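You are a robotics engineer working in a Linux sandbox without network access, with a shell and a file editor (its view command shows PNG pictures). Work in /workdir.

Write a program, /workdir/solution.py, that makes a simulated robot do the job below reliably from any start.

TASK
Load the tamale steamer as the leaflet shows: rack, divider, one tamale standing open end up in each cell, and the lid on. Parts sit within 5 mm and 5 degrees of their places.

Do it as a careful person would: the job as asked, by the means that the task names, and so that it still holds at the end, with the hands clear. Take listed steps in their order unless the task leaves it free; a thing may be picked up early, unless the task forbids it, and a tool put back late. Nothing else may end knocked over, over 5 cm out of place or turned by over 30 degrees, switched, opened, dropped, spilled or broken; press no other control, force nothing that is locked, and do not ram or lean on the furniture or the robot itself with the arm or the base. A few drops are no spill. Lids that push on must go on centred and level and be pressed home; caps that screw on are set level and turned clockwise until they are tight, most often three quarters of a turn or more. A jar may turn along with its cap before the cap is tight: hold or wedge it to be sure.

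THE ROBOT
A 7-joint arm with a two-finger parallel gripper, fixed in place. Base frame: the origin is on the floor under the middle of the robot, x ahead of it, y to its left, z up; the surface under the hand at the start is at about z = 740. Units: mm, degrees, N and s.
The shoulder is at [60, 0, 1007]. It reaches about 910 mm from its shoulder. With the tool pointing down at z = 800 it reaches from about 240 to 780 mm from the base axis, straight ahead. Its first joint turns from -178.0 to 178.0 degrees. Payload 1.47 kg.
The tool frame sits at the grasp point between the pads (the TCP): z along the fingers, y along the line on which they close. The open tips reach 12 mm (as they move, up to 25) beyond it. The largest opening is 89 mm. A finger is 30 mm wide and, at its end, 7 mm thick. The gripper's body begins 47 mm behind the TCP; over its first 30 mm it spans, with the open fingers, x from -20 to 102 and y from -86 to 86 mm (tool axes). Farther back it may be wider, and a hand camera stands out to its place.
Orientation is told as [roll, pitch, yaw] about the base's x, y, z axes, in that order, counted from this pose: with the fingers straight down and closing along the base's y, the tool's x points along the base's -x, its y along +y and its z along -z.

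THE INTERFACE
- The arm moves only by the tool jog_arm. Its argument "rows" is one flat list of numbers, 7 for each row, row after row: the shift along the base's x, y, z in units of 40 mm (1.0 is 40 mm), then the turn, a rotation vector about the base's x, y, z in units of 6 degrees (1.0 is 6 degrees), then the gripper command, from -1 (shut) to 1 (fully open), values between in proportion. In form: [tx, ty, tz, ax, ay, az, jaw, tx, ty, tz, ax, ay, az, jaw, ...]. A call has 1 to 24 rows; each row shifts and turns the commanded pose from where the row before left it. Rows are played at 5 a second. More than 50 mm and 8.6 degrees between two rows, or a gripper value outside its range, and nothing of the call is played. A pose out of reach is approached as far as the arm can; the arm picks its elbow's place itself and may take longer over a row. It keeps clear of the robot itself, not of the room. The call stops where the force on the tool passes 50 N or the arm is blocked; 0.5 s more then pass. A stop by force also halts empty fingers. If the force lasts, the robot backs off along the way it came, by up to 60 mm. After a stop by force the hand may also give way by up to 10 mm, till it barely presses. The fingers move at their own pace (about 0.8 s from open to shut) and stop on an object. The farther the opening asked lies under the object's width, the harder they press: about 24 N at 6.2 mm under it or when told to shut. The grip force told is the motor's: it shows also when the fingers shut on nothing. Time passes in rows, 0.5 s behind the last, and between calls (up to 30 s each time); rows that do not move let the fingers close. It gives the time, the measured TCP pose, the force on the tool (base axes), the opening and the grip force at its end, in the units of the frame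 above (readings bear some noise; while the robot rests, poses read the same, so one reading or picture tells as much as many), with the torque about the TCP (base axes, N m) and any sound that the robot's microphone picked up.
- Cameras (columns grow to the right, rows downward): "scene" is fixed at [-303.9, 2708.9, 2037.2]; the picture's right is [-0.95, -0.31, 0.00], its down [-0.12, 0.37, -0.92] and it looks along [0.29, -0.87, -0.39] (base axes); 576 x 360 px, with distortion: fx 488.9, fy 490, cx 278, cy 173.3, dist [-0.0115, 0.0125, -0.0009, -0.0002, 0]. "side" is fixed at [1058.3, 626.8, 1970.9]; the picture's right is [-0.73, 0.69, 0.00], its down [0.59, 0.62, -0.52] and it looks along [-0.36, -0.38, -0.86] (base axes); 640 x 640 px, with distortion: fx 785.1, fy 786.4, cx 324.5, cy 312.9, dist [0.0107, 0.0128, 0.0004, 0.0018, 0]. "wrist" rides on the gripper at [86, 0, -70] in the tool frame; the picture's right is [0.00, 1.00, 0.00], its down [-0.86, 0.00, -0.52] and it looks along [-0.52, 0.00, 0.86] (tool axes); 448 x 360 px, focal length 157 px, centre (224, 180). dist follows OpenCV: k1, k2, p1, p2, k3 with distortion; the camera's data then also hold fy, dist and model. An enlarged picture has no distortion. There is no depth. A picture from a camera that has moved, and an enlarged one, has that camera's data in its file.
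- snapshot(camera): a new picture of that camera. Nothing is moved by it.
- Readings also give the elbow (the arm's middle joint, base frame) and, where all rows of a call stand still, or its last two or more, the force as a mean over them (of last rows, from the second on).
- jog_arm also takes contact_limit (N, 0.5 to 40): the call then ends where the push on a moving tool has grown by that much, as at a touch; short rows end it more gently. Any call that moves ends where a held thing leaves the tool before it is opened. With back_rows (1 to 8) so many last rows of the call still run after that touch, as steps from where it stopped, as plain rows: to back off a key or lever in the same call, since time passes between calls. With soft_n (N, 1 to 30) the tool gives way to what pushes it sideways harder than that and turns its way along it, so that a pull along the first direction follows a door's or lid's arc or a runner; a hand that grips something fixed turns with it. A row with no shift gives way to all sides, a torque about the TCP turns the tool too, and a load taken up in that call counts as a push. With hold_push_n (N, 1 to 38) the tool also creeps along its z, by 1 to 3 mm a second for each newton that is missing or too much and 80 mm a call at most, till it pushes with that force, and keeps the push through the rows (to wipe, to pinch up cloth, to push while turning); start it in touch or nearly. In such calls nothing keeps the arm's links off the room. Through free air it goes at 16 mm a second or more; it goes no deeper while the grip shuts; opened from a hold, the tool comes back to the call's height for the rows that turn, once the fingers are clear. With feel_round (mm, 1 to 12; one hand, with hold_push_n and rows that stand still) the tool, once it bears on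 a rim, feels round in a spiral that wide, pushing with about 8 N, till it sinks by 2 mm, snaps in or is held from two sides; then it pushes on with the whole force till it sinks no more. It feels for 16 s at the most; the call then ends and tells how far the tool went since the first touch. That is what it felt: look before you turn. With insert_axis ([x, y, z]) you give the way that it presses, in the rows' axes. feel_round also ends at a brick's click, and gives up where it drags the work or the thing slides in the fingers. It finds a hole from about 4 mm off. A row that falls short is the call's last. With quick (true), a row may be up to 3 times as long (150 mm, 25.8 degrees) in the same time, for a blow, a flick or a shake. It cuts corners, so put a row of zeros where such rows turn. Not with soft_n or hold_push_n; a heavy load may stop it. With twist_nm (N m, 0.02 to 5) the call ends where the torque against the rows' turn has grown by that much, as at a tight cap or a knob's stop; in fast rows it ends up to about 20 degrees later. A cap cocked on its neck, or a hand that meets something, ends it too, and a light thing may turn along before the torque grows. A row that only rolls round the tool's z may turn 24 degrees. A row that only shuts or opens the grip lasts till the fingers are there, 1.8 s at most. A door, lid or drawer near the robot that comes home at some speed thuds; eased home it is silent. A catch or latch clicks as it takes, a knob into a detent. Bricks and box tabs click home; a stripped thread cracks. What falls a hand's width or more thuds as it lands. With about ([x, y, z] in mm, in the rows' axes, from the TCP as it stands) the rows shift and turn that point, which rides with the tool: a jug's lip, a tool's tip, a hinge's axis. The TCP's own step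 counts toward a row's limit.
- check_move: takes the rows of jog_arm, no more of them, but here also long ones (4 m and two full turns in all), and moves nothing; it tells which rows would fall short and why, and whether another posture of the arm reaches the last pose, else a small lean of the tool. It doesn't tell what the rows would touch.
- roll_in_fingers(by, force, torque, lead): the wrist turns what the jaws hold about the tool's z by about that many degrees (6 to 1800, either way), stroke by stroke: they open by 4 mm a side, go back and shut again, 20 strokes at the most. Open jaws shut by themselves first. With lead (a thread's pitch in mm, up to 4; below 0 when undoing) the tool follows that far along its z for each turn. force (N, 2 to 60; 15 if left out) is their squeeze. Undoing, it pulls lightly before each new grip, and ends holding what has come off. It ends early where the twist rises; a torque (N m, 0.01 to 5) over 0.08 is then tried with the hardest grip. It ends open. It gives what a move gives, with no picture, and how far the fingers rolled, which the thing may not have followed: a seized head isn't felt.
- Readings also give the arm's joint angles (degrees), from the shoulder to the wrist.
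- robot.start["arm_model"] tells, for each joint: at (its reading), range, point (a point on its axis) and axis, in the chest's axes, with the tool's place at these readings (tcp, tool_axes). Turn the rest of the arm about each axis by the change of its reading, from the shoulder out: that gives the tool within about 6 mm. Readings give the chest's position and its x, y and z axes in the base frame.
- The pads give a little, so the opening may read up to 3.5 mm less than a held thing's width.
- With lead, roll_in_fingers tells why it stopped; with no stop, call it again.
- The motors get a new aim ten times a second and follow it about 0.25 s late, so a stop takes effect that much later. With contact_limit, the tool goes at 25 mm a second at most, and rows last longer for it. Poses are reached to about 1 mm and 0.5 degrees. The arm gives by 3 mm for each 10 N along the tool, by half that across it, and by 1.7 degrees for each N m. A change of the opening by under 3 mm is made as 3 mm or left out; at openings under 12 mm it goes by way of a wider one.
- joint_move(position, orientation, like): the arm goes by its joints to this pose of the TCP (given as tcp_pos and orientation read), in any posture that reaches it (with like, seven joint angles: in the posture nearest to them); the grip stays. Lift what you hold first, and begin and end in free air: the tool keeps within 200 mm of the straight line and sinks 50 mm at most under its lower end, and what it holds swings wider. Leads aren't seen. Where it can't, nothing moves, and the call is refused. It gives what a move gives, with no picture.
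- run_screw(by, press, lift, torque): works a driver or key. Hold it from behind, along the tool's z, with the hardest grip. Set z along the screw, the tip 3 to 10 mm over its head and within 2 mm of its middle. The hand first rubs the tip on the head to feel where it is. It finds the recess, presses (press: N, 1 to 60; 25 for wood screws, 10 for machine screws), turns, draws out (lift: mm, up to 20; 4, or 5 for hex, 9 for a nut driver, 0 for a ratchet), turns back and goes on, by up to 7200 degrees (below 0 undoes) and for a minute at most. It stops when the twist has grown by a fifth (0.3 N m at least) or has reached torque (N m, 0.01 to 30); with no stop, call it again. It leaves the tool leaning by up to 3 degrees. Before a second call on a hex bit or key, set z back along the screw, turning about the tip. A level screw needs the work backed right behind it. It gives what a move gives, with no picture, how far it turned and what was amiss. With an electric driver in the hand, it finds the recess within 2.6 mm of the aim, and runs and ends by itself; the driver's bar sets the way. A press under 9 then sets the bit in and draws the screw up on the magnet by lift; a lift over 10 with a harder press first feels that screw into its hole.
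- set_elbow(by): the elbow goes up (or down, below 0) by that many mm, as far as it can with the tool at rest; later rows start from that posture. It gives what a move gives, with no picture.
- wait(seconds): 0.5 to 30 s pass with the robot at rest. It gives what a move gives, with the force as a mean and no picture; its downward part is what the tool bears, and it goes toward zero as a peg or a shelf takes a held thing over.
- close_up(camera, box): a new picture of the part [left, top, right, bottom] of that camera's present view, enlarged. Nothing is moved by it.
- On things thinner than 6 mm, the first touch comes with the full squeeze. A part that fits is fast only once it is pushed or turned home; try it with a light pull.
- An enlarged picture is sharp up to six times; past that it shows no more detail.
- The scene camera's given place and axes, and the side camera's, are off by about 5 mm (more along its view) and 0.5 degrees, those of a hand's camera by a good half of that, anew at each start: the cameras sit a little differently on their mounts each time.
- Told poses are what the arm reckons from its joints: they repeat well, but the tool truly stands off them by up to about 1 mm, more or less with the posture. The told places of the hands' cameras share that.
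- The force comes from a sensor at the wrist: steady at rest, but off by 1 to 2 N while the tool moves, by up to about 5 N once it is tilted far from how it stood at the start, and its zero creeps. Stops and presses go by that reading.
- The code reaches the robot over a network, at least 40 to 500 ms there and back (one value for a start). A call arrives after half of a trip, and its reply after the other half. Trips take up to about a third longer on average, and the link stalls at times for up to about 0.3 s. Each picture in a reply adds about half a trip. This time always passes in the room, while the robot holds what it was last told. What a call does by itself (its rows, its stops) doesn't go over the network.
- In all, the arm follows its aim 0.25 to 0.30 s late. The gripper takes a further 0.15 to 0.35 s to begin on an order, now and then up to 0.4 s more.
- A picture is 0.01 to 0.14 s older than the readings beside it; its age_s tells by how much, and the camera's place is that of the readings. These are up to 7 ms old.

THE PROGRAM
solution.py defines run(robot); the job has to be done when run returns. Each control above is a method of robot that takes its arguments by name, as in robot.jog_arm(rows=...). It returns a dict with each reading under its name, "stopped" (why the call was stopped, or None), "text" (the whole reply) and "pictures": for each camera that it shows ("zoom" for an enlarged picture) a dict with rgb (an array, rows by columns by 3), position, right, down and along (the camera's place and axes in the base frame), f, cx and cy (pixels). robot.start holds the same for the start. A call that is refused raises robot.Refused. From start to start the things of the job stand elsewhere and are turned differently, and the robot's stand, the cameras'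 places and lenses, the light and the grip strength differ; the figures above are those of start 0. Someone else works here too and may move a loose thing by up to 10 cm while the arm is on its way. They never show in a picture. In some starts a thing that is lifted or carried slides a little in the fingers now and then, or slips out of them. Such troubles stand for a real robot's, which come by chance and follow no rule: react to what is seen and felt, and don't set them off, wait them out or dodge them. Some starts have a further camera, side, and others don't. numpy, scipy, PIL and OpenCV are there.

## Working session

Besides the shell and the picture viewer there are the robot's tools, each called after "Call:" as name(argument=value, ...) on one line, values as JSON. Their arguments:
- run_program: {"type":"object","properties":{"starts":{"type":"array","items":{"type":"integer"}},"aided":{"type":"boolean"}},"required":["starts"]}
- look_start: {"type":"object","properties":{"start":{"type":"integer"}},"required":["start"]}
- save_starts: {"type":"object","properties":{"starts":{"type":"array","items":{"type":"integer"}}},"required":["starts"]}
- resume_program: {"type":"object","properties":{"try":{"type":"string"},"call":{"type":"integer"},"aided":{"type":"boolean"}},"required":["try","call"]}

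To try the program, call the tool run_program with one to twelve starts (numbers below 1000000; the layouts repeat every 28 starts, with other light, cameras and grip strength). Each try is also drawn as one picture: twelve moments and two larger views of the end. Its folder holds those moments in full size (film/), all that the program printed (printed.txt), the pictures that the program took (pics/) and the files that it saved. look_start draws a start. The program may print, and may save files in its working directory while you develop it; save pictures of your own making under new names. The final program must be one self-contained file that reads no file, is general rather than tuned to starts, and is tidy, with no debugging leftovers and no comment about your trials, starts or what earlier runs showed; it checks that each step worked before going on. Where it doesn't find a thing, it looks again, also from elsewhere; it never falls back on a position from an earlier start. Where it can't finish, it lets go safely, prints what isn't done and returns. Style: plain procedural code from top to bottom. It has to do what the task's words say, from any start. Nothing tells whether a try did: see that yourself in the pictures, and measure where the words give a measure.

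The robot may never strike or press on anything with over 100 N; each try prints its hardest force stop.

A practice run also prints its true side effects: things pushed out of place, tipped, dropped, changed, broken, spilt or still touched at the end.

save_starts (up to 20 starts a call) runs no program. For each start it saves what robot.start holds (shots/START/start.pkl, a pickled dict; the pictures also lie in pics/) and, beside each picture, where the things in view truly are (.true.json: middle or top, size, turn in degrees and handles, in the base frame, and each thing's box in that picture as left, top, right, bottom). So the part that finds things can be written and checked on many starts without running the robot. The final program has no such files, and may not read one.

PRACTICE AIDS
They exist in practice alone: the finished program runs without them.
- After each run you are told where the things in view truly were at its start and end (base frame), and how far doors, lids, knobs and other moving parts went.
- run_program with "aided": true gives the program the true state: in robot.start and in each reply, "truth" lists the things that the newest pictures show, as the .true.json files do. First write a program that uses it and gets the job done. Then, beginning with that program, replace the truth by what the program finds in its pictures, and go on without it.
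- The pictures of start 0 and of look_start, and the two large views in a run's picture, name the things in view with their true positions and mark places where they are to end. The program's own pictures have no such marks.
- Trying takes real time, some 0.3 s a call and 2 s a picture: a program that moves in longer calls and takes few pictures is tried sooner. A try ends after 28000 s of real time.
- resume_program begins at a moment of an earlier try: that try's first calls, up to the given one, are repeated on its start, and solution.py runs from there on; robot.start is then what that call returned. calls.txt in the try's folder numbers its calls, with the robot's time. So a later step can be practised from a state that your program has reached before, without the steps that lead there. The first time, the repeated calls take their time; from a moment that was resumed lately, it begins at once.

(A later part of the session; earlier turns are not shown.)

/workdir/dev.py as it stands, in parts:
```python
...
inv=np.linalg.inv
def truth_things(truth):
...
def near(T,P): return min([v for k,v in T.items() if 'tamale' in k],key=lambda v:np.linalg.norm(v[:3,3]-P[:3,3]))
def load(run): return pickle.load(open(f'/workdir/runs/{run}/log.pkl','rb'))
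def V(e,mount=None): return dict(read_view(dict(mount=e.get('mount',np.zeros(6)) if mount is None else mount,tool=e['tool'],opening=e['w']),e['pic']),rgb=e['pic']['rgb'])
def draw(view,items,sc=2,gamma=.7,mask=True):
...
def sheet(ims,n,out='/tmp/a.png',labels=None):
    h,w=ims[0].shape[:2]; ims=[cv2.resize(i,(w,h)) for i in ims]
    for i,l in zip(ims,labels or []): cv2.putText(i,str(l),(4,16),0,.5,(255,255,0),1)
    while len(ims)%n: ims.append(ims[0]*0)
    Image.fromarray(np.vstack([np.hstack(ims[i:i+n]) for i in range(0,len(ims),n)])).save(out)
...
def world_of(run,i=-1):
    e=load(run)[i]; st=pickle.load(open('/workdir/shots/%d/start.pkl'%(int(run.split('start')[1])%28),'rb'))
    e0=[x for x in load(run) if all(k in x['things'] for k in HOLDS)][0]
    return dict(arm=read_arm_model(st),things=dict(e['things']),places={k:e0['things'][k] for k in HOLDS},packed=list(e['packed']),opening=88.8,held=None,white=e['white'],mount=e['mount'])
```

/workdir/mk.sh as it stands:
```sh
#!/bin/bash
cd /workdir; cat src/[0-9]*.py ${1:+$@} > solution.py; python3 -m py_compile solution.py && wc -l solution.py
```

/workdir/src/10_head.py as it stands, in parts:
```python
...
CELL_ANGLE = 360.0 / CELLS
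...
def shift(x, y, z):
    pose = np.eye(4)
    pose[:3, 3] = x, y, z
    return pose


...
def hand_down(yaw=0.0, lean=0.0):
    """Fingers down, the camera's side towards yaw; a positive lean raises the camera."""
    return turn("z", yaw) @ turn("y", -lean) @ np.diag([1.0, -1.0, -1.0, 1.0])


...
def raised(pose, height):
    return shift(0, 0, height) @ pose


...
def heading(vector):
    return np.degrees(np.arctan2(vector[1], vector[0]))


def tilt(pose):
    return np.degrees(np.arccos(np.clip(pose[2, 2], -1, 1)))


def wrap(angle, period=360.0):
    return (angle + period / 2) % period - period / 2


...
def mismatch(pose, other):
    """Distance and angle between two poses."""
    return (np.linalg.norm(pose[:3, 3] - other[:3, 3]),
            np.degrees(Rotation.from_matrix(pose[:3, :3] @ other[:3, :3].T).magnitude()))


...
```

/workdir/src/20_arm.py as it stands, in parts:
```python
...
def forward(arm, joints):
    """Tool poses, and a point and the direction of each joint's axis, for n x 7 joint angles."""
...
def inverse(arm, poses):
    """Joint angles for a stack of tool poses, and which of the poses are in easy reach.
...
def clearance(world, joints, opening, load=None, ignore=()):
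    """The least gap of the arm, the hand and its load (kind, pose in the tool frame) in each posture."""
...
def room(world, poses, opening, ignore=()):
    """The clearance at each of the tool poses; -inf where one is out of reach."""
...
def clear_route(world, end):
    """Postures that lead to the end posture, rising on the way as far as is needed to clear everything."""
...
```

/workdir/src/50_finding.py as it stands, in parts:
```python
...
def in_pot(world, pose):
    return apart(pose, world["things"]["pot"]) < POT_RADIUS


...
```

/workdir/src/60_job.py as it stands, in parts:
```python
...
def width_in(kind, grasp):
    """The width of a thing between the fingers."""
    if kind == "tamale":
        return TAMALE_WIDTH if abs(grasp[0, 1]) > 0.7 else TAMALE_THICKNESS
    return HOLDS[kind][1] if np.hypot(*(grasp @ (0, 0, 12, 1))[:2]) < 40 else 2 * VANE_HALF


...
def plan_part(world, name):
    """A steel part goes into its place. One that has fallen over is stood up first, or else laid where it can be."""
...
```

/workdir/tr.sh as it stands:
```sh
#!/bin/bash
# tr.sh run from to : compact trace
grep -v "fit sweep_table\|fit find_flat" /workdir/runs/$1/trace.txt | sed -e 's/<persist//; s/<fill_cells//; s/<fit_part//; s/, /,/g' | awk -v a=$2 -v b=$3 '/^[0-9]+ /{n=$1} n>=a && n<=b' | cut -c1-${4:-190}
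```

```bash
cd /workdir && F='fit look_into_pot\|travel<survey\|travel<view\|PIC.*survey\|fit_closely deck'; ./tr.sh 016_start7 30 200 170 | grep -v "$F" | awk '/fit_closely rack/{if($5<0.4)next}1' | uniq | cut -c1-150 | awk '/fit_closely rack/{n++; if(n>1)next} !/fit_closely rack/{n=0}1' | grep -v "back_off<back_off\|look_from_two"
```

```text
30 66.4 travel<pick_up<move [374.3,-227.7,962.6] [-0.3,0.2,89.7] F [-0.2,0.1,0.0] w 88.7 0.1 cmd 88.8 q [-37,-16,1,134,0,61,54] 
31 68.8 set_opening<pick_up<move [374.3,-227.6,962.6] [-0.3,0.2,89.8] F [0.0,0.0,-0.2] w 44.1 0.0 cmd 44.0 q [-36,-16,1,134,0,61,54] 
32 73.1 jog<take_hold<pick_up [374.1,-227.5,881.7] [-0.3,0.2,89.8] F [-0.2,0.1,-0.1] w 44.1 0.1 cmd 44.0 q [-36,-9,0,142,0,47,54] 
33 PIC 14 inspect<take_hold<pick_up
    fit fit_closely rack q 0.73 [374.4,-228.0,739.1] err [0.4,1.0,-0.9] yaw -0.4 tilt 0.1/0 0.1s
34 76.1 set_opening<take_hold<pick_up [374.1,-227.5,882.0] [-0.3,0.2,89.8] F [0.1,-0.2,0.2] w 14.1 27.8 cmd 0.0 q [-36,-9,0,142,0,47,54] 
35 78.0 jog<pick_up<move [374.0,-227.2,932.4] [-0.4,0.3,89.8] F [-0.1,-0.1,0.0] w 0.0 22.5 cmd 0.0 q [-36,-14,0,137,0,56,54] stopped in row 4: the hel
MISHAP the rack slipped out of the fingers
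    plan rack ([494.0,-4.0,744.0],'tilt',0,'lean',0) 1.4s
48 107.0 travel<move [380.1,-226.8,964.2] [-0.1,-0.4,-176.0] F [0.1,0.0,-0.2] w 88.7 0.0 cmd 88.8 q [-33,-14,-2,132,-1,62,-39] 
49 PIC 20 inspect<move
    fit fit_closely rack q 0.74 [376.9,-227.9,738.5] err [-0.1,1.1,-1.5] yaw 0.3 tilt 0.1/0 0.1s
    plan rack ([494.0,-4.0,744.0],'tilt',0,'lean',0) 1.2s
50 112.2 travel<pick_up<move [376.5,-227.6,962.1] [-0.2,0.0,90.4] F [-0.1,0.0,0.1] w 88.7 0.0 cmd 88.8 q [-37,-15,1,133,0,61,53] 
51 114.4 set_opening<pick_up<move [376.5,-227.6,962.0] [-0.2,0.0,90.5] F [-0.1,0.0,0.1] w 44.1 0.0 cmd 44.0 q [-37,-15,1,133,0,61,53] 
52 118.6 jog<take_hold<pick_up [376.4,-227.8,881.6] [-0.1,0.0,90.5] F [0.1,0.0,0.0] w 44.1 0.2 cmd 44.0 q [-37,-8,1,141,0,47,54] 
53 PIC 21 inspect<take_hold<pick_up
54 121.0 set_opening<pick_up<move [376.5,-227.8,881.8] [-0.2,0.0,90.5] F [0.0,0.1,0.2] w 44.1 0.1 cmd 44.0 q [-37,-8,1,141,0,47,54] 
55 123.4 jog<pick_up<move [377.1,-227.4,961.6] [-0.2,0.0,90.5] F [0.1,0.0,-0.1] w 44.1 0.1 cmd 44.0 q [-36,-15,1,133,0,61,54] 
MISHAP the rack is not where it should be
    plan rack ([494.0,-4.0,744.0],'tilt',0,'lean',0) 1.2s
68 154.6 travel<move [362.3,-282.6,963.2] [0.4,-0.6,-176.1] F [-0.3,-0.2,-0.4] w 88.7 0.1 cmd 88.8 q [-41,-10,-2,128,-1,62,-46] 
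69 PIC 27 inspect<move
    fit fit_closely rack q 0.74 [360.1,-285.2,738.5] err [0.1,0.8,-1.5] yaw 0.3 tilt 0.1/0 0.1s
    plan rack ([494.0,-4.0,744.0],'tilt',0,'lean',0) 1.2s
70 159.8 travel<pick_up<move [359.9,-284.8,962.0] [0.1,0.0,90.4] F [-0.1,0.0,-0.1] w 88.7 0.1 cmd 88.8 q [-47,-10,3,129,1,62,46] 
71 162.1 set_opening<pick_up<move [359.9,-284.5,961.9] [0.1,0.0,90.4] F [0.0,0.1,-0.3] w 43.5 0.1 cmd 44.0 q [-47,-10,3,129,1,62,46] 
72 166.4 jog<take_hold<pick_up [360.1,-284.9,881.3] [0.1,-0.1,90.4] F [-0.2,-0.3,0.2] w 43.5 0.1 cmd 44.0 q [-46,-4,3,136,0,48,46] 
73 PIC 28 inspect<take_hold<pick_up
    fit fit_closely rack q 0.72 [360.0,-285.4,738.9] err [0.0,0.6,-1.1] yaw 0.3 tilt 0.1/0 0.1s
74 169.7 set_opening<take_hold<pick_up [359.9,-284.8,881.7] [0.0,0.0,90.4] F [-0.5,0.0,0.0] w 14.1 28.4 cmd 0.0 q [-46,-4,3,136,0,48,46] 
75 171.5 jog<pick_up<move [360.2,-284.6,931.6] [0.1,-0.1,90.4] F [-0.4,0.3,-1.6] w 14.1 28.5 cmd 0.0 q [-46,-8,2,132,0,56,46] 
76 174.3 travel<come_alongside<come_alongside [552.7,-221.0,1060.5] [0.0,0.2,-179.4] F [0.0,0.0,-1.2] w 14.1 28.3 cmd 0.0 q [-26,12,2,87,0,81,-25] 
77 176.2 jog<come_alongside<put_down [527.8,-131.7,1060.4] [0.0,0.2,-179.5] F [0.3,0.1,-1.4] w 14.1 27.5 cmd 0.0 q [-21,1,5,100,0,78,-16] 
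DROP rack 132
78 178.4 set_opening<come_alongside<put_down [528.1,-131.9,1060.5] [0.0,0.2,-179.4] F [0.0,0.1,-0.1] w 22.0 0.1 cmd 22.0 q [-21,1,5,100,0,78,-16] 
79 180.0 set_opening<come_alongside<put_down [528.1,-131.9,1060.5] [0.0,0.2,-179.4] F [0.0,0.0,0.0] w 22.0 0.0 cmd 22.0 q [-21,1,5,100,0,78,-16] 
MISHAP dropped
    fit fit_closely rack q 0.69 [544.0,-158.2,827.0] err [-22.5,118.5,-1.5] yaw 179.8 tilt 126.1/125 0.4s
    plan rack ([447.0,-224.0,829.0],'tilt',125,'lean',90) 1.0s
96 232.8 travel<move [564.6,-275.8,948.8] [-36.1,0.2,-169.9] F [0.4,0.5,0.0] w 88.7 0.0 cmd 88.8 q [-39,50,-1,49,24,108,-48] 
97 PIC 36 inspect<move
    fit fit_closely rack q 0.59 [542.7,-152.0,822.1] err [-23.8,124.7,-6.3] yaw 179.7 tilt 125.0/125 0.2s
    plan rack ([447.0,-224.0,829.0],'tilt',125,'lean',90) 0.8s
98 236.0 jog<travel<pick_up [560.8,-267.2,944.8] [-35.0,0.1,-170.4] F [0.5,0.5,0.0] w 88.7 0.0 cmd 88.8 q [-38,45,-1,58,24,104,-48] 
99 238.7 set_opening<pick_up<move [560.9,-267.3,945.2] [-35.0,0.2,-170.4] F [0.6,0.5,-0.2] w 31.9 0.1 cmd 32.0 q [-38,45,-1,58,24,104,-48] 
100 243.0 jog<take_hold<pick_up [554.3,-222.2,881.0] [-35.0,0.2,-170.3] F [0.4,0.6,0.1] w 31.9 0.0 cmd 32.0 q [-34,38,-1,79,25,89,-51] 
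101 245.2 set_opening<take_hold<pick_up [554.3,-222.6,881.0] [-35.0,0.2,-170.4] F [0.5,0.3,-0.1] w 2.9 25.0 cmd 0.0 q [-34,38,-1,79,25,89,-51] 
102 247.0 jog<pick_up<move [554.3,-223.1,931.1] [-34.8,0.2,-170.4] F [0.5,0.5,-1.4] w 2.9 25.4 cmd 0.0 q [-35,36,-1,74,24,95,-48] 
103 249.3 travel<put_down<move [384.3,-258.1,964.0] [-41.5,-21.8,111.4] F [-0.1,0.9,-0.4] w 2.9 25.3 cmd 0.0 q [-56,-3,-5,128,46,75,-4] 
104 250.7 travel<put_down<move [383.3,-269.2,927.2] [-39.4,-24.0,108.5] F [-0.1,1.2,-0.7] w 2.9 25.2 cmd 0.0 q [-56,2,-6,128,46,72,-4] 
105 PIC 37 inspect_grip<put_down<move
    fit inspect_grip rack q 0.59 [448.0,-226.1,878.1] err [118.3,20.6,0.7] yaw 161.0 tilt 125.5/125 0.1s
    fit inspect_grip rack q 0.60 [448.9,-224.4,876.9] err [119.2,22.3,-0.5] yaw 160.8 tilt 125.6/125 0.2s
106 252.9 jog<travel<put_down [381.7,-266.2,929.1] [-39.3,-23.4,107.9] F [-0.1,0.9,-0.5] w 2.9 25.0 cmd 0.0 q [-55,1,-5,130,46,71,-4] 
107 255.6 jog<lower<put_down [382.1,-266.7,885.9] [-39.0,-23.3,107.8] F [-0.2,1.1,-0.4] w 2.9 25.6 cmd 0.0 q [-55,5,-5,131,48,66,-9] 
108 258.7 jog<lower<put_down [382.7,-267.0,877.5] [-39.0,-23.4,107.8] F [-0.1,1.1,1.4] w 3.2 25.2 cmd 0.0 q [-55,6,-5,131,49,66,-10] stopped in row 10
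109 260.9 set_opening<let_go<put_down [382.7,-266.4,877.6] [-39.0,-23.4,107.8] F [0.0,0.9,0.8] w 31.9 0.0 cmd 32.0 q [-55,6,-5,132,49,66,-10] 
110 263.4 jog<let_go<put_down [330.3,-265.9,951.1] [-38.9,-23.4,107.7] F [-0.3,0.8,0.9] w 31.9 0.2 cmd 32.0 q [-58,-6,-10,132,41,77,-5] 
    plan rack ([447.0,-224.0,740.0],'tilt',0,'lean',80) 0.2s
111 264.9 travel<move [330.9,-251.9,986.8] [-41.5,-21.1,110.7] F [-0.3,0.9,0.7] w 31.9 0.2 cmd 32.0 q [-57,-11,-10,132,41,80,-5] 
112 267.3 travel<move [310.6,-253.0,864.6] [13.0,-48.0,0.3] F [-0.6,0.8,1.0] w 31.9 0.1 cmd 32.0 q [-66,-9,-4,154,65,56,55] 
113 268.6 travel<move [302.3,-248.6,833.4] [17.3,-45.2,-3.7] F [-0.4,1.3,0.9] w 31.9 0.0 cmd 32.0 q [-66,-4,-4,154,66,54,54] 
114 PIC 38 inspect<move
MISHAP the rack is not where it should be
    fit fit_closely rack q 0.67 [435.3,-172.2,826.9] err [112.3,44.5,-1.5] yaw -172.0 tilt 125.3/125 0.3s
    plan rack ([447.0,-224.0,740.0],'tilt',0,'lean',80) 0.2s
131 322.8 travel<move [313.0,-238.7,864.9] [-4.3,-46.6,29.8] F [-0.5,0.7,1.0] w 88.3 0.0 cmd 88.8 q [-66,-10,-2,154,60,57,41] 
132 324.1 travel<move [303.0,-235.2,834.0] [1.4,-45.5,24.7] F [-0.6,1.0,0.9] w 88.3 0.1 cmd 88.8 q [-66,-4,-3,154,60,55,40] 
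133 PIC 46 inspect<move
    fit fit_closely rack q 0.66 [435.8,-172.0,828.1] err [112.8,44.7,-0.4] yaw -172.0 tilt 125.5/125 0.1s
    plan rack ([447.0,-224.0,740.0],'tilt',0,'lean',80) 0.2s
134 326.5 jog<travel<pick_up [303.1,-235.2,834.2] [1.3,-45.5,24.8] F [-0.5,0.8,0.9] w 88.3 0.1 cmd 88.8 q [-66,-4,-3,154,60,55,40] 
135 328.6 set_opening<pick_up<move [303.5,-235.2,834.2] [1.3,-45.4,24.8] F [-0.5,0.9,1.0] w 43.5 0.0 cmd 44.0 q [-65,-4,-3,154,60,55,40] 
136 333.7 jog<take_hold<pick_up [353.8,-210.9,778.8] [1.3,-45.4,24.7] F [-0.5,1.0,0.9] w 43.5 0.0 cmd 44.0 q [-59,7,3,152,77,46,31] 
137 335.9 set_opening<take_hold<pick_up [354.0,-210.9,778.9] [1.3,-45.5,24.8] F [-0.4,0.8,0.8] w 13.7 28.1 cmd 0.0 q [-59,7,3,152,77,46,31] 
138 337.8 jog<pick_up<move [353.4,-210.3,828.4] [1.3,-45.3,24.7] F [-0.6,1.1,-0.4] w 13.7 28.0 cmd 0.0 q [-59,-3,2,154,69,49,42] 
MISHAP there is no clear way for the arm
140 342.6 jog<travel<put_down [354.3,-210.7,829.1] [1.3,-45.3,24.7] F [-0.6,0.9,-0.3] w 13.7 27.9 cmd 0.0 q [-58,-3,2,154,69,49,42] 
141 PIC 47 inspect_grip<put_down<back_off
    fit inspect_grip rack q 0.24 [435.5,-172.1,878.0] err [112.5,43.6,0.6] yaw -172.0 tilt 125.3/125 0.1s
    fit inspect_grip rack q 0.24 [433.7,-172.7,877.8] err [110.6,43.0,0.4] yaw -172.2 tilt 126.6/125 0.1s
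143 349.1 set_opening<let_go<back_off [354.5,-211.1,779.0] [1.3,-45.5,24.7] F [-0.5,0.9,0.9] w 43.5 0.0 cmd 44.0 q [-57,8,2,152,77,46,31] 
144 351.4 jog<let_go<back_off [354.3,-212.3,869.5] [1.2,-45.4,24.7] F [-0.4,1.0,0.9] w 43.5 0.1 cmd 44.0 q [-58,-11,0,154,63,53,50] 
    plan rack ([447.0,-224.0,740.0],'tilt',0,'lean',80) 0.2s
157 380.2 travel<move [431.4,-45.3,1068.6] [-0.5,0.4,-105.3] F [0.1,-0.1,-0.3] w 88.7 0.0 cmd 88.8 q [-4,-20,-2,120,0,80,-81] 
158 383.8 travel<move [319.7,-239.8,897.0] [-10.3,-48.2,35.6] F [-0.7,1.1,0.9] w 88.7 0.1 cmd 88.8 q [-65,-14,-3,153,60,60,40] 
159 385.3 travel<move [303.4,-236.6,834.9] [1.4,-45.5,24.9] F [-0.5,0.9,0.8] w 88.7 0.0 cmd 88.8 q [-65,-4,-4,153,60,55,40] 
160 PIC 53 inspect<move
MISHAP the rack is not where it should be
    fit fit_closely rack q 0.60 [472.8,-241.0,826.3] err [111.0,39.9,-2.1] yaw 151.0 tilt 125.3/125 0.3s
    plan rack ([447.0,-224.0,740.0],'tilt',0,'lean',80) 0.1s
177 439.7 travel<move [338.8,-279.0,866.7] [10.3,-47.7,6.5] F [-0.7,1.0,0.9] w 88.7 0.1 cmd 88.8 q [-60,-2,-7,146,64,56,54] 
178 441.0 travel<move [329.5,-273.9,831.6] [15.0,-44.9,1.9] F [-0.4,0.8,0.6] w 88.7 0.1 cmd 88.8 q [-60,3,-7,146,65,54,54] 
179 PIC 61 inspect<move
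    fit fit_closely rack q 0.68 [472.7,-239.9,828.3] err [110.9,41.0,-0.2] yaw 151.2 tilt 125.5/125 0.1s
    plan rack ([447.0,-224.0,740.0],'tilt',0,'lean',80) 0.2s
180 443.2 jog<travel<pick_up [329.5,-274.3,832.8] [15.8,-45.3,1.8] F [-0.6,0.8,0.9] w 88.7 0.0 cmd 88.8 q [-60,3,-7,146,64,55,54] 
181 445.5 set_opening<pick_up<move [329.5,-274.3,832.8] [15.8,-45.3,1.8] F [-0.5,0.8,0.8] w 43.5 0.0 cmd 44.0 q [-60,3,-7,146,64,55,54] 
182 449.7 jog<take_hold<pick_up [384.2,-250.5,778.4] [15.8,-45.3,1.9] F [-0.7,0.8,1.0] w 43.5 0.0 cmd 44.0 q [-59,14,3,143,79,47,46] 
183 451.9 set_opening<take_hold<pick_up [383.9,-250.6,778.6] [15.8,-45.2,1.8] F [-0.5,0.8,1.0] w 13.7 28.2 cmd 0.0 q [-59,14,3,144,79,47,46] 
184 453.8 jog<pick_up<move [383.6,-250.7,828.5] [15.8,-45.1,1.9] F [-0.6,0.8,-0.8] w 13.7 28.2 cmd 0.0 q [-58,4,2,145,72,49,56] 
185 455.8 travel<put_down<move [407.6,-259.0,937.8] [-1.6,-53.4,17.9] F [-0.9,1.2,-0.5] w 13.7 27.8 cmd 0.0 q [-57,-11,1,146,72,54,56] 
186 joint_move REFUSED it found no way there; nothing moved
MISHAP it found no way there; nothing moved
188 459.0 travel<put_down<back_off [383.6,-251.0,828.5] [15.6,-45.3,1.9] F [-0.9,1.0,-0.4] w 13.7 28.1 cmd 0.0 q [-56,4,0,145,72,49,56] 
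189 PIC 62 inspect_grip<put_down<back_off
    fit inspect_grip rack q 0.22 [472.1,-239.6,878.1] err [110.4,40.3,-0.4] yaw 151.4 tilt 125.4/125 0.1s
    fit inspect_grip rack q 0.23 [470.8,-239.3,878.1] err [109.1,40.6,-0.4] yaw 151.1 tilt 125.5/125 0.1s
191 465.7 set_opening<let_go<back_off [383.7,-251.1,778.8] [15.5,-45.0,2.0] F [-0.6,1.0,0.9] w 44.1 0.0 cmd 44.0 q [-56,14,0,143,79,47,46] 
192 468.2 jog<let_go<back_off [387.8,-267.5,867.5] [15.4,-44.9,2.0] F [-0.5,0.9,0.8] w 44.1 0.1 cmd 44.0 q [-56,0,-2,143,66,52,64] 
mount [1.01 1.82 0.81 0.01 0.07 0.  ] white 0.015279142 {47.0: 3.8,33.0: 4.0}
```

```bash
cd /workdir && export OMP_NUM_THREADS=1 OPENBLAS_NUM_THREADS=1 && cat > /tmp/t.py <<'E'
exec(open('/workdir/dev.py').read())
for run,i,q in (('016_start4',22,[-22,6,-4,142,95,33,37]),('016_start9',24,[-42,6,1,142,100,28,47]),('016_start7',46,[-59,-3,2,154,69,49,42]),('016_start7',61,[-58,4,2,145,72,49,56])):
  L=load(run); w=world_of(run,i); P=[p for a,k,p,_ in L[i]['fits'] if k=='rack'][-1]; w['things']['rack']=P
  g,goal=plan_part(w,'rack'); w['things'].pop('rack'); w.update(held='rack',grip=inv(g),opening=14,joints=np.array(q,float))
  T=raised(goal,50)@g; (end,),ok=inverse(w['arm'],[T]); print(run,'end',end.round(),T[:3,3],T[:3,2],T[:3,0])
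  try: route=clear_route(w,end)
  except Mishap as e: print(e); continue
  print(route.round())
  for a,b in zip([w['joints'],*route],route):
    p=forward(w['arm'],np.linspace(a,b,30))[0][:,:3,3]; s=np.linspace(p[0],p[-1],200)
    print('  dev',np.linalg.norm(p[:,None]-s,axis=2).min(1).max().round(),'sink',(min(p[0,2],p[-1,2])-p[:,2].min()).round(),p[-1])
print(w['arm']['range'])
E
python3 /tmp/t.py
```

```text
016_start4 end [ -44.   48.    0.   83.   51.  114. -144.] [ 509.96 -159.19  891.9 ] [ 0.    0.98 -0.17] [0.   0.17 0.98]
[[ -44.   48.    0.   83.   51.  114. -144.]]
  dev 88.0 sink 0.0 [ 509.96 -159.19  891.9 ]
016_start9 end [ -53.   66.    0.   52.   57.  120. -131.] [ 538.28 -277.48  891.9 ] [ 0.17  0.97 -0.17] [0.03 0.17 0.98]
[[ -53.   66.    0.   52.   57.  120. -131.]]
  dev 86.0 sink 0.0 [ 538.28 -277.48  891.9 ]
016_start7 end [ -62.   30.    0.  114.   62.   97. -149.] [ 440.26 -233.99  891.9 ] [ 0.56  0.81 -0.17] [0.1  0.14 0.98]
there is no clear way for the arm
016_start7 end [ -56.   46.    0.   88.   48.  114. -147.] [ 444.98 -235.95  891.9 ] [ 0.17  0.97 -0.17] [0.03 0.17 0.98]
[[ -58.  -11.    2.  145.   72.   54.   56.]
 [ -56.   31.    0.   88.   48.  124. -147.]
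 [ -56.   46.    0.   88.   48.  114. -147.]]
  dev 4.0 sink 0.0 [ 411.12 -260.44  943.22]
  dev 45.0 sink 0.0 [ 428.09 -222.71 1028.12]
  dev 5.0 sink 0.0 [ 444.98 -235.95  891.9 ]
[[-175.  175.]
 [-116.  118.]
 [-175.  175.]
 [  -3.  181.]
 [-175.  175.]
 [ -95.  178.]
 [-175.  175.]]
```

```bash
cd /workdir && cat runs/01[2-6]_*/trace.txt | grep " travel" | python3 -c "
import sys,re,numpy as np
Q=np.array([eval(re.search(r'q (\[.*?\])',l).group(1)) for l in sys.stdin if ' q [' in l])
print(len(Q),Q.min(0),Q.max(0))
print(np.unique(Q[Q[:,5]>103]//4*4,axis=0)[::2])
"; grep -h -B3 REFUSED runs/01[2-5]_*/trace.txt | cut -c1-200 | head -20
```

```text
1225 [-111  -45  -17   36 -119   12 -121] [ 83  70  14 166 142 122 161]
[[-56   0  -4  96  40 120  36]
 [-52   0  -8  96  40 120  36]
 [ 68  60  -4  48 -64 104 120]
 [ 76  68  -4  48 -60 108 128]
 [ 80  44  -4  76 -52 104 136]
 [ 80  52  -4  60 -52 108 132]
 [ 80  60  -4  60 -56 104 132]]
```

```bash
cd /workdir && cat > /tmp/probe.py <<'E'

def run(robot):
    import pickle
    arm=ARM
    q0=np.array(robot.start['joint angles']); print(q0)
    end=np.array([-44,48,0,83,51,114,-144.])
    def go(q):
        pose=forward(arm,q[None])[0][0]
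        angles = Rotation.from_matrix(pose[:3, :3] @ np.diag([-1.0, 1.0, -1.0])).as_euler("xyz", degrees=True)
        try:
            r=robot.joint_move(position=pose[:3,3].tolist(),orientation=angles.tolist(),like=q.tolist()); print('ok',q.round(),r['joint angles'],r['tcp_pos'],r['wrist_force'],r['stopped']); return True
        except robot.Refused as e: print('refused',q.round(),pose[:3,3].round(),angles.round(),e)
    up=np.array([0,-20,0,0,0,0,0])
    go(q0+up)
    for s in (1,.9,.8,.7,.6,.5,.4): 
        if go(q0+up+s*(end-q0)): break
    for s in (.6,.7,.8,.9,1): go(q0+up+s*(end-q0))
    go(end+up/2); go(end)
    for d in (10,20,30): go(end+up+(0,0,0,0,0,d,0))
E
python3 - <<'E'
exec(open('/workdir/dev.py').read())
arm=world_of('016_start4')['arm']
open('/tmp/arm.py','w').write('ARM={k:np.array(v) for k,v in %r.items()}\n'%{k:v.tolist() for k,v in arm.items()})
E
./mk.sh /tmp/arm.py /tmp/probe.py
```

```text
1429 solution.py
```

Call:
resume_program(try="016_start4", call=63, aided=true)

```text
start 4: the program ran to its end; ended at 140 s after 13 calls; force stops 0; side effects: steamer rack is still touched; picture: runs/017_start4/film.png
truly, at the start (base frame, mm): steamer pot middle [485.0, 129.0, 819.0], turned 5.0 degrees; steamer rack middle [437.0, -164.0, 814.0], turned 6.0 degrees; steamer divider middle [730.0, -115.0, 796.0], turned 157.0 degrees; husk tamale middle [438.0, 560.0, 768.0], turned -98.0 degrees; husk tamale middle [428.0, 483.0, 768.0], turned -98.0 degrees; husk tamale middle [418.0, 405.0, 768.0], turned -98.0 degrees; husk tamale middle [408.0, 328.0, 768.0], turned -98.0 degrees; husk tamale middle [580.0, 502.0, 768.0], turned -98.0 degrees; husk tamale middle [570.0, 425.0, 768.0], turned -98.0 degrees;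 husk tamale middle [560.0, 347.0, 768.0], turned -98.0 degrees; steamer lid middle [424.0, -421.0, 766.0], turned 103.0 degrees
truly, at the end (base frame, mm): steamer pot middle [485.0, 130.0, 819.0], turned 5.0 degrees; steamer rack middle [416.0, -105.0, 1100.0], turned -161.0 degrees; steamer divider middle [730.0, -115.0, 796.0], turned 157.0 degrees; husk tamale middle [438.0, 560.0, 768.0], turned -98.0 degrees; husk tamale middle [428.0, 483.0, 768.0], turned -98.0 degrees; husk tamale middle [418.0, 405.0, 768.0], turned -98.0 degrees; husk tamale middle [408.0, 328.0, 768.0], turned -98.0 degrees; husk tamale middle [580.0, 502.0, 768.0], turned -98.0 degrees; husk tamale middle [570.0, 425.0, 768.0], turned -98.0 degrees; husk tamale middle [560.0, 347.0, 768.0], turned -98.0 degrees; steamer lid middle [424.0, -421.0, 766.0], turned 103.0 degrees
[-22.3   6.5  -3.5 142.1  94.7  32.6  36.7]
ok [-22. -14.  -4. 142.  95.  33.  37.] [-21.9, -13.5, -3.9, 142.1, 95.0, 32.4, 36.5] [537.6, -153.9, 1001.2] [0.5, -2.5, -1.9] None
refused [ -44.   28.    0.   83.   51.  114. -144.] [ 518. -165. 1051.] [ 33.  62. -58.] it found no way there; nothing moved
ok [ -42.   24.   -0.   89.   55.  106. -126.] [-40.8, 24.1, -1.7, 88.6, 55.8, 106.4, -126.3] [544.7, -152.1, 1054.5] [0.4, -2.8, -1.3] None
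ok [-35.  11.  -1. 107.  68.  81. -72.] [-33.2, 11.4, -3.6, 106.6, 68.7, 81.5, -71.7] [596.1, -129.5, 1062.3] [-0.1, -3.2, -1.6] None
ok [-37.  16.  -1. 101.  64.  90. -90.] [-35.4, 15.5, -3.5, 100.8, 64.7, 90.0, -89.9] [583.8, -133.4, 1061.2] [-0.2, -3.1, -1.3] None
ok [ -40.   20.   -1.   95.   60.   98. -108.] [-37.8, 19.8, -2.9, 94.6, 60.3, 98.3, -107.9] [566.9, -140.8, 1058.6] [0.0, -3.0, -0.5] None
ok [ -42.   24.   -0.   89.   55.  106. -126.] [-40.6, 24.0, -1.9, 88.7, 55.8, 106.3, -125.9] [544.8, -151.5, 1054.6] [0.1, -2.9, -0.9] None
ok [ -44.   28.    0.   83.   51.  114. -144.] [-43.8, 28.2, -0.3, 82.8, 51.2, 114.3, -143.8] [518.4, -166.1, 1051.2] [0.1, -2.8, -1.0] None
ok [ -44.   38.    0.   83.   51.  114. -144.] [-44.2, 38.3, 0.2, 82.6, 50.9, 114.2, -143.9] [519.0, -166.6, 973.1] [0.0, -2.6, -1.2] None
ok [ -44.   48.    0.   83.   51.  114. -144.] [-44.6, 48.1, 0.8, 83.0, 50.9, 113.7, -143.7] [510.8, -157.9, 896.5] [0.0, -2.9, -1.0] None
ok [ -44.   28.    0.   83.   51.  124. -144.] [-45.1, 28.2, 1.5, 82.7, 50.6, 123.8, -143.4] [485.6, -144.0, 1072.6] [-0.1, -3.0, -1.2] None
ok [ -44.   28.    0.   83.   51.  134. -144.] [-46.3, 27.9, 3.1, 83.3, 50.3, 133.0, -143.3] [451.2, -128.4, 1097.1] [0.3, -2.3, -1.0] None
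ok [ -44.   28.    0.   83.   51.  144. -144.] [-45.3, 27.8, 1.7, 83.4, 50.7, 143.3, -143.7] [416.4, -120.5, 1124.5] [0.2, -2.3, -0.7] None
```

```bash
cd /workdir && export OMP_NUM_THREADS=1 OPENBLAS_NUM_THREADS=1 && cat > /tmp/t.py <<'E'
exec(open('/workdir/dev.py').read())
for run,i,q in (('016_start7',46,[-59,-3,2,154,69,49,42]),):
  L=load(run); w=world_of(run,i); P=[p for a,k,p,_ in L[i]['fits'] if k=='rack'][-1]; w['things']['rack']=P
  g,goal=plan_part(w,'rack'); w['things'].pop('rack'); w.update(held='rack',grip=inv(g),opening=14,joints=np.array(q,float))
  T=raised(goal,50)@g; (end,),ok=inverse(w['arm'],[T]); start=w['joints']; load_=('rack',w['grip'])
  print(clearance(w,np.array([start,end]),14,load_))
  for lift in ((10,10),(20,20),(40,40)):
        vias = [joints + by * np.array([0, -1, 0, 0, 0, np.cos(np.radians(joints[4])), 0]) for joints, by in zip((start, end), lift) if by]
        route = [start, *vias, end]
        for a,b in zip(route,route[1:]): print(lift,clearance(w,np.linspace(a,b,12),14,load_).round())
w=world_of('016_start2'); L=load('016_start2')
print({k:(v[:3,3].round().tolist(),round(tilt(v))) for k,v in w['things'].items()})
for i,e in enumerate(L):
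    t=[t for t in e['truth'] or [] if 'tamale' in t['name'] and t['centre'][0]<345 and t['centre'][2]<800 and 'board' not in t['name']]
    if t and 'survey' in e['tag'] and i%9==0: print(i,e['tag'],t[0]['centre'],t[0]['tilt'],t[0]['yaw'])
E
python3 /tmp/t.py; grep -n "MISHAP\|plan " runs/016_start2/trace.txt | tail -50 | cut -c1-120
```

```text
[18.02 31.95]
(10, 10) [18. 18. 18. 18. 18. 18. 17. 17. 17. 17. 16. 16.]
(10, 10) [16.  8.  4.  0. -3.  0. -1.  7. 16. 26. 35. 43.]
(10, 10) [43. 43. 44. 44. 43. 41. 35. 32. 30. 30. 31. 32.]
(20, 20) [18. 18. 18. 17. 17. 16. 16. 15. 20. 27. 34. 41.]
(20, 20) [41. 35. 30. 26. 22. 24. 26. 31. 37. 44. 50. 58.]
(20, 20) [58. 50. 45. 43. 43. 43. 43. 44. 41. 32. 30. 32.]
(40, 40) [ 18.  18.  17.  16.  20.  34.  50.  68.  88. 108. 128. 147.]
(40, 40) [147. 139. 129. 122. 115. 114. 118. 128. 142. 157. 159. 162.]
(40, 40) [162. 144. 124. 105.  86.  66.  50.  43.  43.  44.  32.  32.]
{'leaflet': ([687.0, 346.0, 740.0], 0), 'board': ([447.0, 344.0, 740.0], 0), 'pot': ([424.0, 13.0, 740.0], 0), 'lid': ([413.0, -481.0, 743.0], 1), 'rack': ([423.0, 14.0, 743.0], 0), 'divider': ([424.0, 13.0, 770.0], 0), 'tamale 92': ([488.0, 10.0, 827.0], 0), 'tamale 94': ([412.0, 78.0, 827.0], 0), 'tamale 95': ([367.0, 43.0, 827.0], 0), 'tamale 97': ([408.0, -51.0, 827.0], 0), 'tamale 98': ([322.0, 146.0, 757.0], 91), 'tamale 96': ([364.0, -14.0, 827.0], 0)}
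45 survey<find_everything<persist [322.0, 145.0, 759.0] 90 -91.0
126 survey<find_everything<persist [322.0, 145.0, 759.0] 90 -91.0
162 survey<find_everything<persist [322.0, 145.0, 759.0] 90 -91.0
467:    plan tamale 25 ([412.0, 76.0, 827.0], 'tilt', 0, 'lean', 0) 0.1s
489:    plan tamale 22 ([541.0, 235.0, 809.0], 'tilt', 0, 'lean', 70) 0.9s
493:    plan tamale 22 ([541.0, 235.0, 809.0], 'tilt', 0, 'lean', 70) 0.9s
510:    plan tamale 22 ([367.0, 43.0, 827.0], 'tilt', 0, 'lean', 10) 0.3s
515:    plan tamale 22 ([367.0, 43.0, 827.0], 'tilt', 0, 'lean', 10) 0.3s
545:    plan tamale 24 ([531.0, 314.0, 809.0], 'tilt', 0, 'lean', 70) 1.1s
549:    plan tamale 24 ([531.0, 314.0, 809.0], 'tilt', 0, 'lean', 70) 1.1s
567:    plan tamale 24 ([365.0, -13.0, 827.0], 'tilt', 0, 'lean', 10) 0.3s
573:    plan tamale 24 ([365.0, -13.0, 827.0], 'tilt', 0, 'lean', 10) 0.3s
595:    plan tamale 23 ([511.0, 473.0, 809.0], 'tilt', 0, 'lean', 75) 1.4s
599:    plan tamale 23 ([511.0, 473.0, 809.0], 'tilt', 0, 'lean', 75) 1.4s
617:    plan tamale 23 ([407.0, -49.0, 827.0], 'tilt', 0, 'lean', 0) 0.1s
623:    plan tamale 23 ([407.0, -49.0, 827.0], 'tilt', 0, 'lean', 0) 0.1s
653:    plan tamale 28 None 1.3s
654:MISHAP no tamale is left that can be taken
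679:    plan tamale 33 ([367.0, 42.0, 827.0], 'tilt', 0, 'lean', 10) 0.2s
683:    plan tamale 33 ([367.0, 42.0, 827.0], 'tilt', 0, 'lean', 10) 0.2s
702:    plan tamale 29 None 1.3s
703:MISHAP no tamale is left that can be taken
735:    plan tamale 41 ([407.0, -49.0, 827.0], 'tilt', 0, 'lean', 0) 0.2s
739:    plan tamale 41 ([407.0, -49.0, 827.0], 'tilt', 0, 'lean', 0) 0.2s
758:    plan tamale 36 ([487.0, 11.0, 827.0], 'tilt', 0, 'lean', 0) 0.1s
762:    plan tamale 36 ([487.0, 11.0, 827.0], 'tilt', 0, 'lean', 0) 0.1s
781:    plan tamale 42 None 1.5s
782:MISHAP no tamale is left that can be taken
807:    plan tamale 43 None 1.3s
808:MISHAP no tamale is left that can be taken
840:    plan tamale 56 None 1.6s
841:MISHAP no tamale is left that can be taken
865:    plan tamale 63 ([407.0, -49.0, 827.0], 'tilt', 0, 'lean', 0) 0.2s
869:    plan tamale 63 ([407.0, -49.0, 827.0], 'tilt', 0, 'lean', 0) 0.2s
890:    plan tamale 57 None 1.4s
891:MISHAP no tamale is left that can be taken
915:    plan tamale 65 ([487.0, 11.0, 827.0], 'tilt', 0, 'lean', 0) 0.1s
919:    plan tamale 65 ([487.0, 11.0, 827.0], 'tilt', 0, 'lean', 0) 0.1s
938:    plan tamale 64 None 1.6s
939:MISHAP no tamale is left that can be taken
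963:    plan tamale 71 None 1.5s
964:MISHAP no tamale is left that can be taken
990:    plan tamale 78 None 1.6s
991:MISHAP no tamale is left that can be taken
1016:    plan tamale 89 ([367.0, 42.0, 827.0], 'tilt', 0, 'lean', 10) 0.2s
1020:    plan tamale 89 ([367.0, 42.0, 827.0], 'tilt', 0, 'lean', 10) 0.2s
1038:    plan tamale 85 None 1.6s
1039:MISHAP no tamale is left that can be taken
1070:    plan tamale 96 ([365.0, -13.0, 827.0], 'tilt', 0, 'lean', 10) 0.2s
1074:    plan tamale 96 ([365.0, -13.0, 827.0], 'tilt', 0, 'lean', 10) 0.2s
1093:    plan tamale 93 ([465.0, 61.0, 827.0], 'tilt', 0, 'lean', 0) 0.2s
1097:    plan tamale 93 ([465.0, 61.0, 827.0], 'tilt', 0, 'lean', 0) 0.2s
1103:MISHAP the tamale slipped out of the fingers
```

```bash
cd /workdir && export OMP_NUM_THREADS=1 OPENBLAS_NUM_THREADS=1 && cat > /tmp/t.py <<'E'
exec(open('/workdir/dev.py').read())
w=world_of('016_start2'); L=load('016_start2')
P=w['things']['tamale 98']; print(P)
I=[i for i,e in enumerate(L) if 'stray' in e['tag']][-2:]; print(I,len(L))
I+=[i for i,e in enumerate(L) if 'survey' in e['tag']][-3:-1]+[i for i,e in enumerate(L) if 'look_into_pot' in e['tag']][-2:]
sheet([draw(V(L[i]),[('tamale',P)],sc=1) for i in I],4,labels=I)
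for lean in (80,90,70,100,110,-90,-80,55,125):
  for yaw in range(0,360,90):
    g=shift(0,0,3)@hand_down(yaw,lean)@shift(0,0,-14.5)
    if (P@g)[2,2]<-.5:
        tools=[P@g@shift(0,0,-b) for b in (0,40,80)]; j,ok=inverse(w['arm'],tools)
        print(lean,yaw,room(w,tools,width_in('tamale',g)+5.5,['tamale 98']).round(1),room(w,tools,width_in('tamale',g)+5.5,['tamale 98','pot']).round(1),j[0].round())
E
python3 /tmp/t.py; cat runs/01[4-6]_*/trace.txt | grep "fit look_into_pot tamale" | python3 -c "
import sys,re,numpy as np
R=[(float(re.search(r' q (\S+)',l).group(1)),*eval(re.search(r'err (\[.*?\])',l).group(1)),float(re.search(r'yaw (\S+)',l).group(1))) for l in sys.stdin if 'err' in l]
R=np.array(R); R=R[(R[:,0]>.3)&(np.abs(R[:,1:4]).max(1)<10)]; print(len(R),R.mean(0).round(2),R.std(0).round(2),np.abs(R).max(0))"
```

```text
[[ -0.03  -0.01   1.   322.32]
 [ -0.86   0.5   -0.02 146.1 ]
 [ -0.5   -0.86  -0.02 757.24]
 [  0.     0.     0.     1.  ]]
[180, 181] 187
80 90 [ -inf  -inf -29.5] [ -inf  -inf -29.5] [ 11.   1.   0. 155.  53.  41. -36.]
90 0 [-13.8  -4.2  15.9] [-13.8  -4.2  15.9] [ 53.  32.   0. 122. -30.  82.  74.]
90 90 [-inf -inf -inf] [-inf -inf -inf] [ 16.  -7.   0. 155.  67.  32. -43.]
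70 90 [-27.4 -35.4 -32.7] [-27.4 -35.4 -32.7] [  8.   8.   0. 149.  42.  51. -31.]
100 90 [-inf -inf -inf] [-inf -inf -inf] [ 13. -45.   0. 155.  57.  35. -23.]
110 90 [-inf -inf -inf] [-inf -inf -inf] [ 40. -45.   0.  61.  83.  15. -34.]
-90 180 [-13.8  -4.2  15.9] [-13.8  -4.2  15.9] [  53.   32.    0.  122.  -30.   82. -106.]
-90 270 [-inf -inf -inf] [-inf -inf -inf] [ 16.  -7.   0. 155.  67.  32. 137.]
-80 270 [ -inf  -inf -29.5] [ -inf  -inf -29.5] [ 11.   1.   0. 155.  53.  41. 144.]
55 90 [-46.4 -40.6 -31.4] [-46.4 -40.6 -31.4] [  7.  19.   0. 135.  32.  66. -26.]
125 90 [-inf -inf -inf] [-inf -inf -inf] [  36.  -45.    0.   86.  168.   23. -128.]
114 [ 0.61 -0.26  0.5   0.    0.19] [0.02 0.58 0.58 0.   1.81] [0.65 1.5  1.5  0.   6.9 ]
```

View /tmp/a.png

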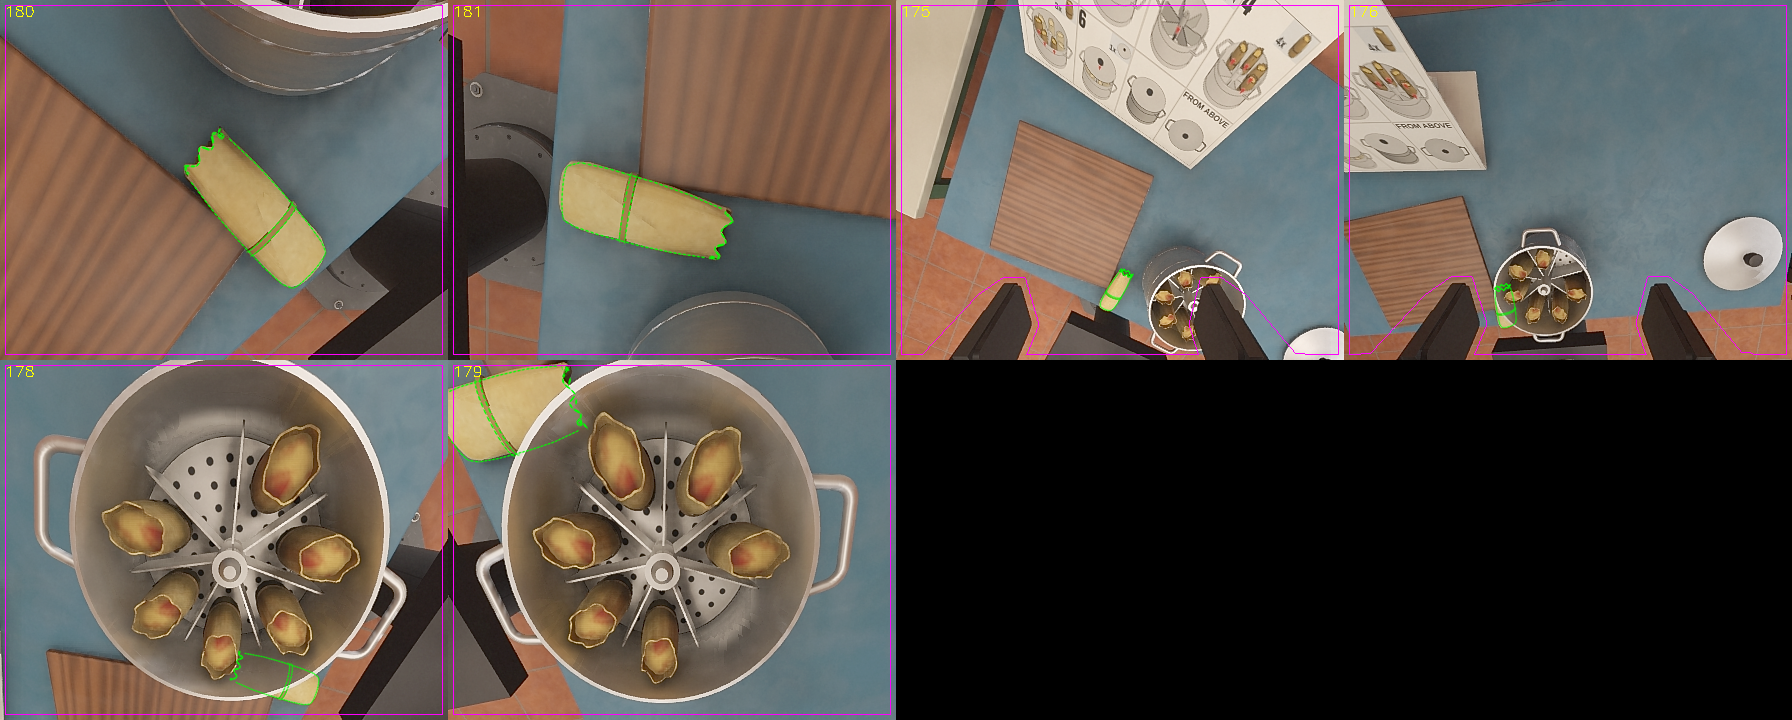

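```bash
cd /workdir && export OMP_NUM_THREADS=1 OPENBLAS_NUM_THREADS=1 && cat > /tmp/t.py <<'E'
exec(open('/workdir/dev.py').read())
for run in ('016_start2','014_start5','014_start4'):
  L=load(run); R={}
  for i,e in enumerate(L):
    for who,k,p,q in e['fits']:
        if k=='tamale' and who in('look_into_pot','inspect') and q>.3 and 'divider' in e['packed'] and in_pot(e,p):
            T=truth_things(e['truth']); t=near(T,p)
            if mismatch(t,p)[0]>8: continue
            cell=int(round(heading((inv(T['pot'])@t)[:3,3])/CELL_ANGLE))%7
            terr=wrap(heading(t[:,0])-heading(T['pot'][:,0])-cell*CELL_ANGLE,180)
            R.setdefault((cell,who[0]),[]).append((round(wrap(heading(p[:,0])-heading(t[:,0]),180),1),round(terr,1),int(abs(wrap(heading(p[:,0])-heading(t[:,0])))>90)))
  print(run)
  for k in sorted(R): print(k,' '.join(f'{a:.1f}({b:.0f}){"f"*c}' for a,b,c in R[k][:14]))
E
python3 /tmp/t.py
```

```text
016_start2
(0, 'i') -0.6(3) -0.8(3) -0.2(1) -0.9(1) 1.4(1)
(0, 'l') -0.4(3) 2.7(3) 0.7(1) -1.2(1) 1.6(1) 3.6(1) -0.5(1) -0.5(1) -0.4(1) -1.4(1)
(1, 'i') 0.3(-0) -0.0(-0)
(1, 'l') 0.4(-0) -1.1(-0) -2.1(-0) 3.2(-0) -1.9(-0) -1.7(-0) -2.0(-0) 1.0(-0) 0.9(-0) 4.9(-0)
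(2, 'i') -0.4(0)
(2, 'l') 2.6(0) -1.2(0) -0.8(0) -0.3(0) -2.2(0) -0.8(0) -1.2(0) 0.2(0) -1.6(0) -0.9(0)
(3, 'i') 0.9(-0) -0.2(-0) 1.3(1) -0.4(1) 0.7(1)
(3, 'l') -3.0(-0) -0.6(1) -0.2(1) -0.7(1) -1.3(1) -1.3(1) -1.0(1) -1.2(1) 4.5(1) -2.1(1)
(4, 'i') 0.2(0) 0.3(0) 1.6(-1)
(4, 'l') -0.1(0) -0.2(0) 0.1(0) -0.5(0) -0.1(0) 0.1(0) 0.1(0) 0.1(0) 0.2(0) 3.1(0)
(5, 'i') 0.6(-0) 0.0(-0) -0.1(-0) 0.3(-0) 0.3(1)
(5, 'l') 0.9(-0) -4.6(-0) 1.9(-0) 0.6(-0) -3.0(-0) -0.5(1) -0.5(1) -0.3(1) -0.2(1) -0.4(1)
014_start5
(0, 'i') 0.0(-1)
(0, 'l') 3.5(-1) -0.0(-1) -0.4(-1)
(1, 'i') 1.2(-1) 1.8(-1) -0.8(-0)
(1, 'l') 6.9(-1) 3.3(-0) 0.9(-0)
(2, 'i') 1.0(-2) -0.6(-2) -0.1(2)
(2, 'l') 0.1(-2) 2.2(2) 2.1(2)
(3, 'i') 0.6(-1) -0.1(-1) 0.8(2)
(3, 'l') 1.0(-1) -2.0(-1) -0.0(2)
(4, 'i') 0.9(-2)
(4, 'l') 1.8(-2) 2.1(-2) 2.0(-2)
(5, 'i') 1.0(-1) 0.4(-1) 0.7(2)
(5, 'l') 0.8(-1) -1.1(-1) 1.6(2)
(6, 'i') 0.7(-3) -0.4(-3) -0.5(1)
(6, 'l') 0.1(-3) 0.1(1) 1.4(1)
014_start4
```

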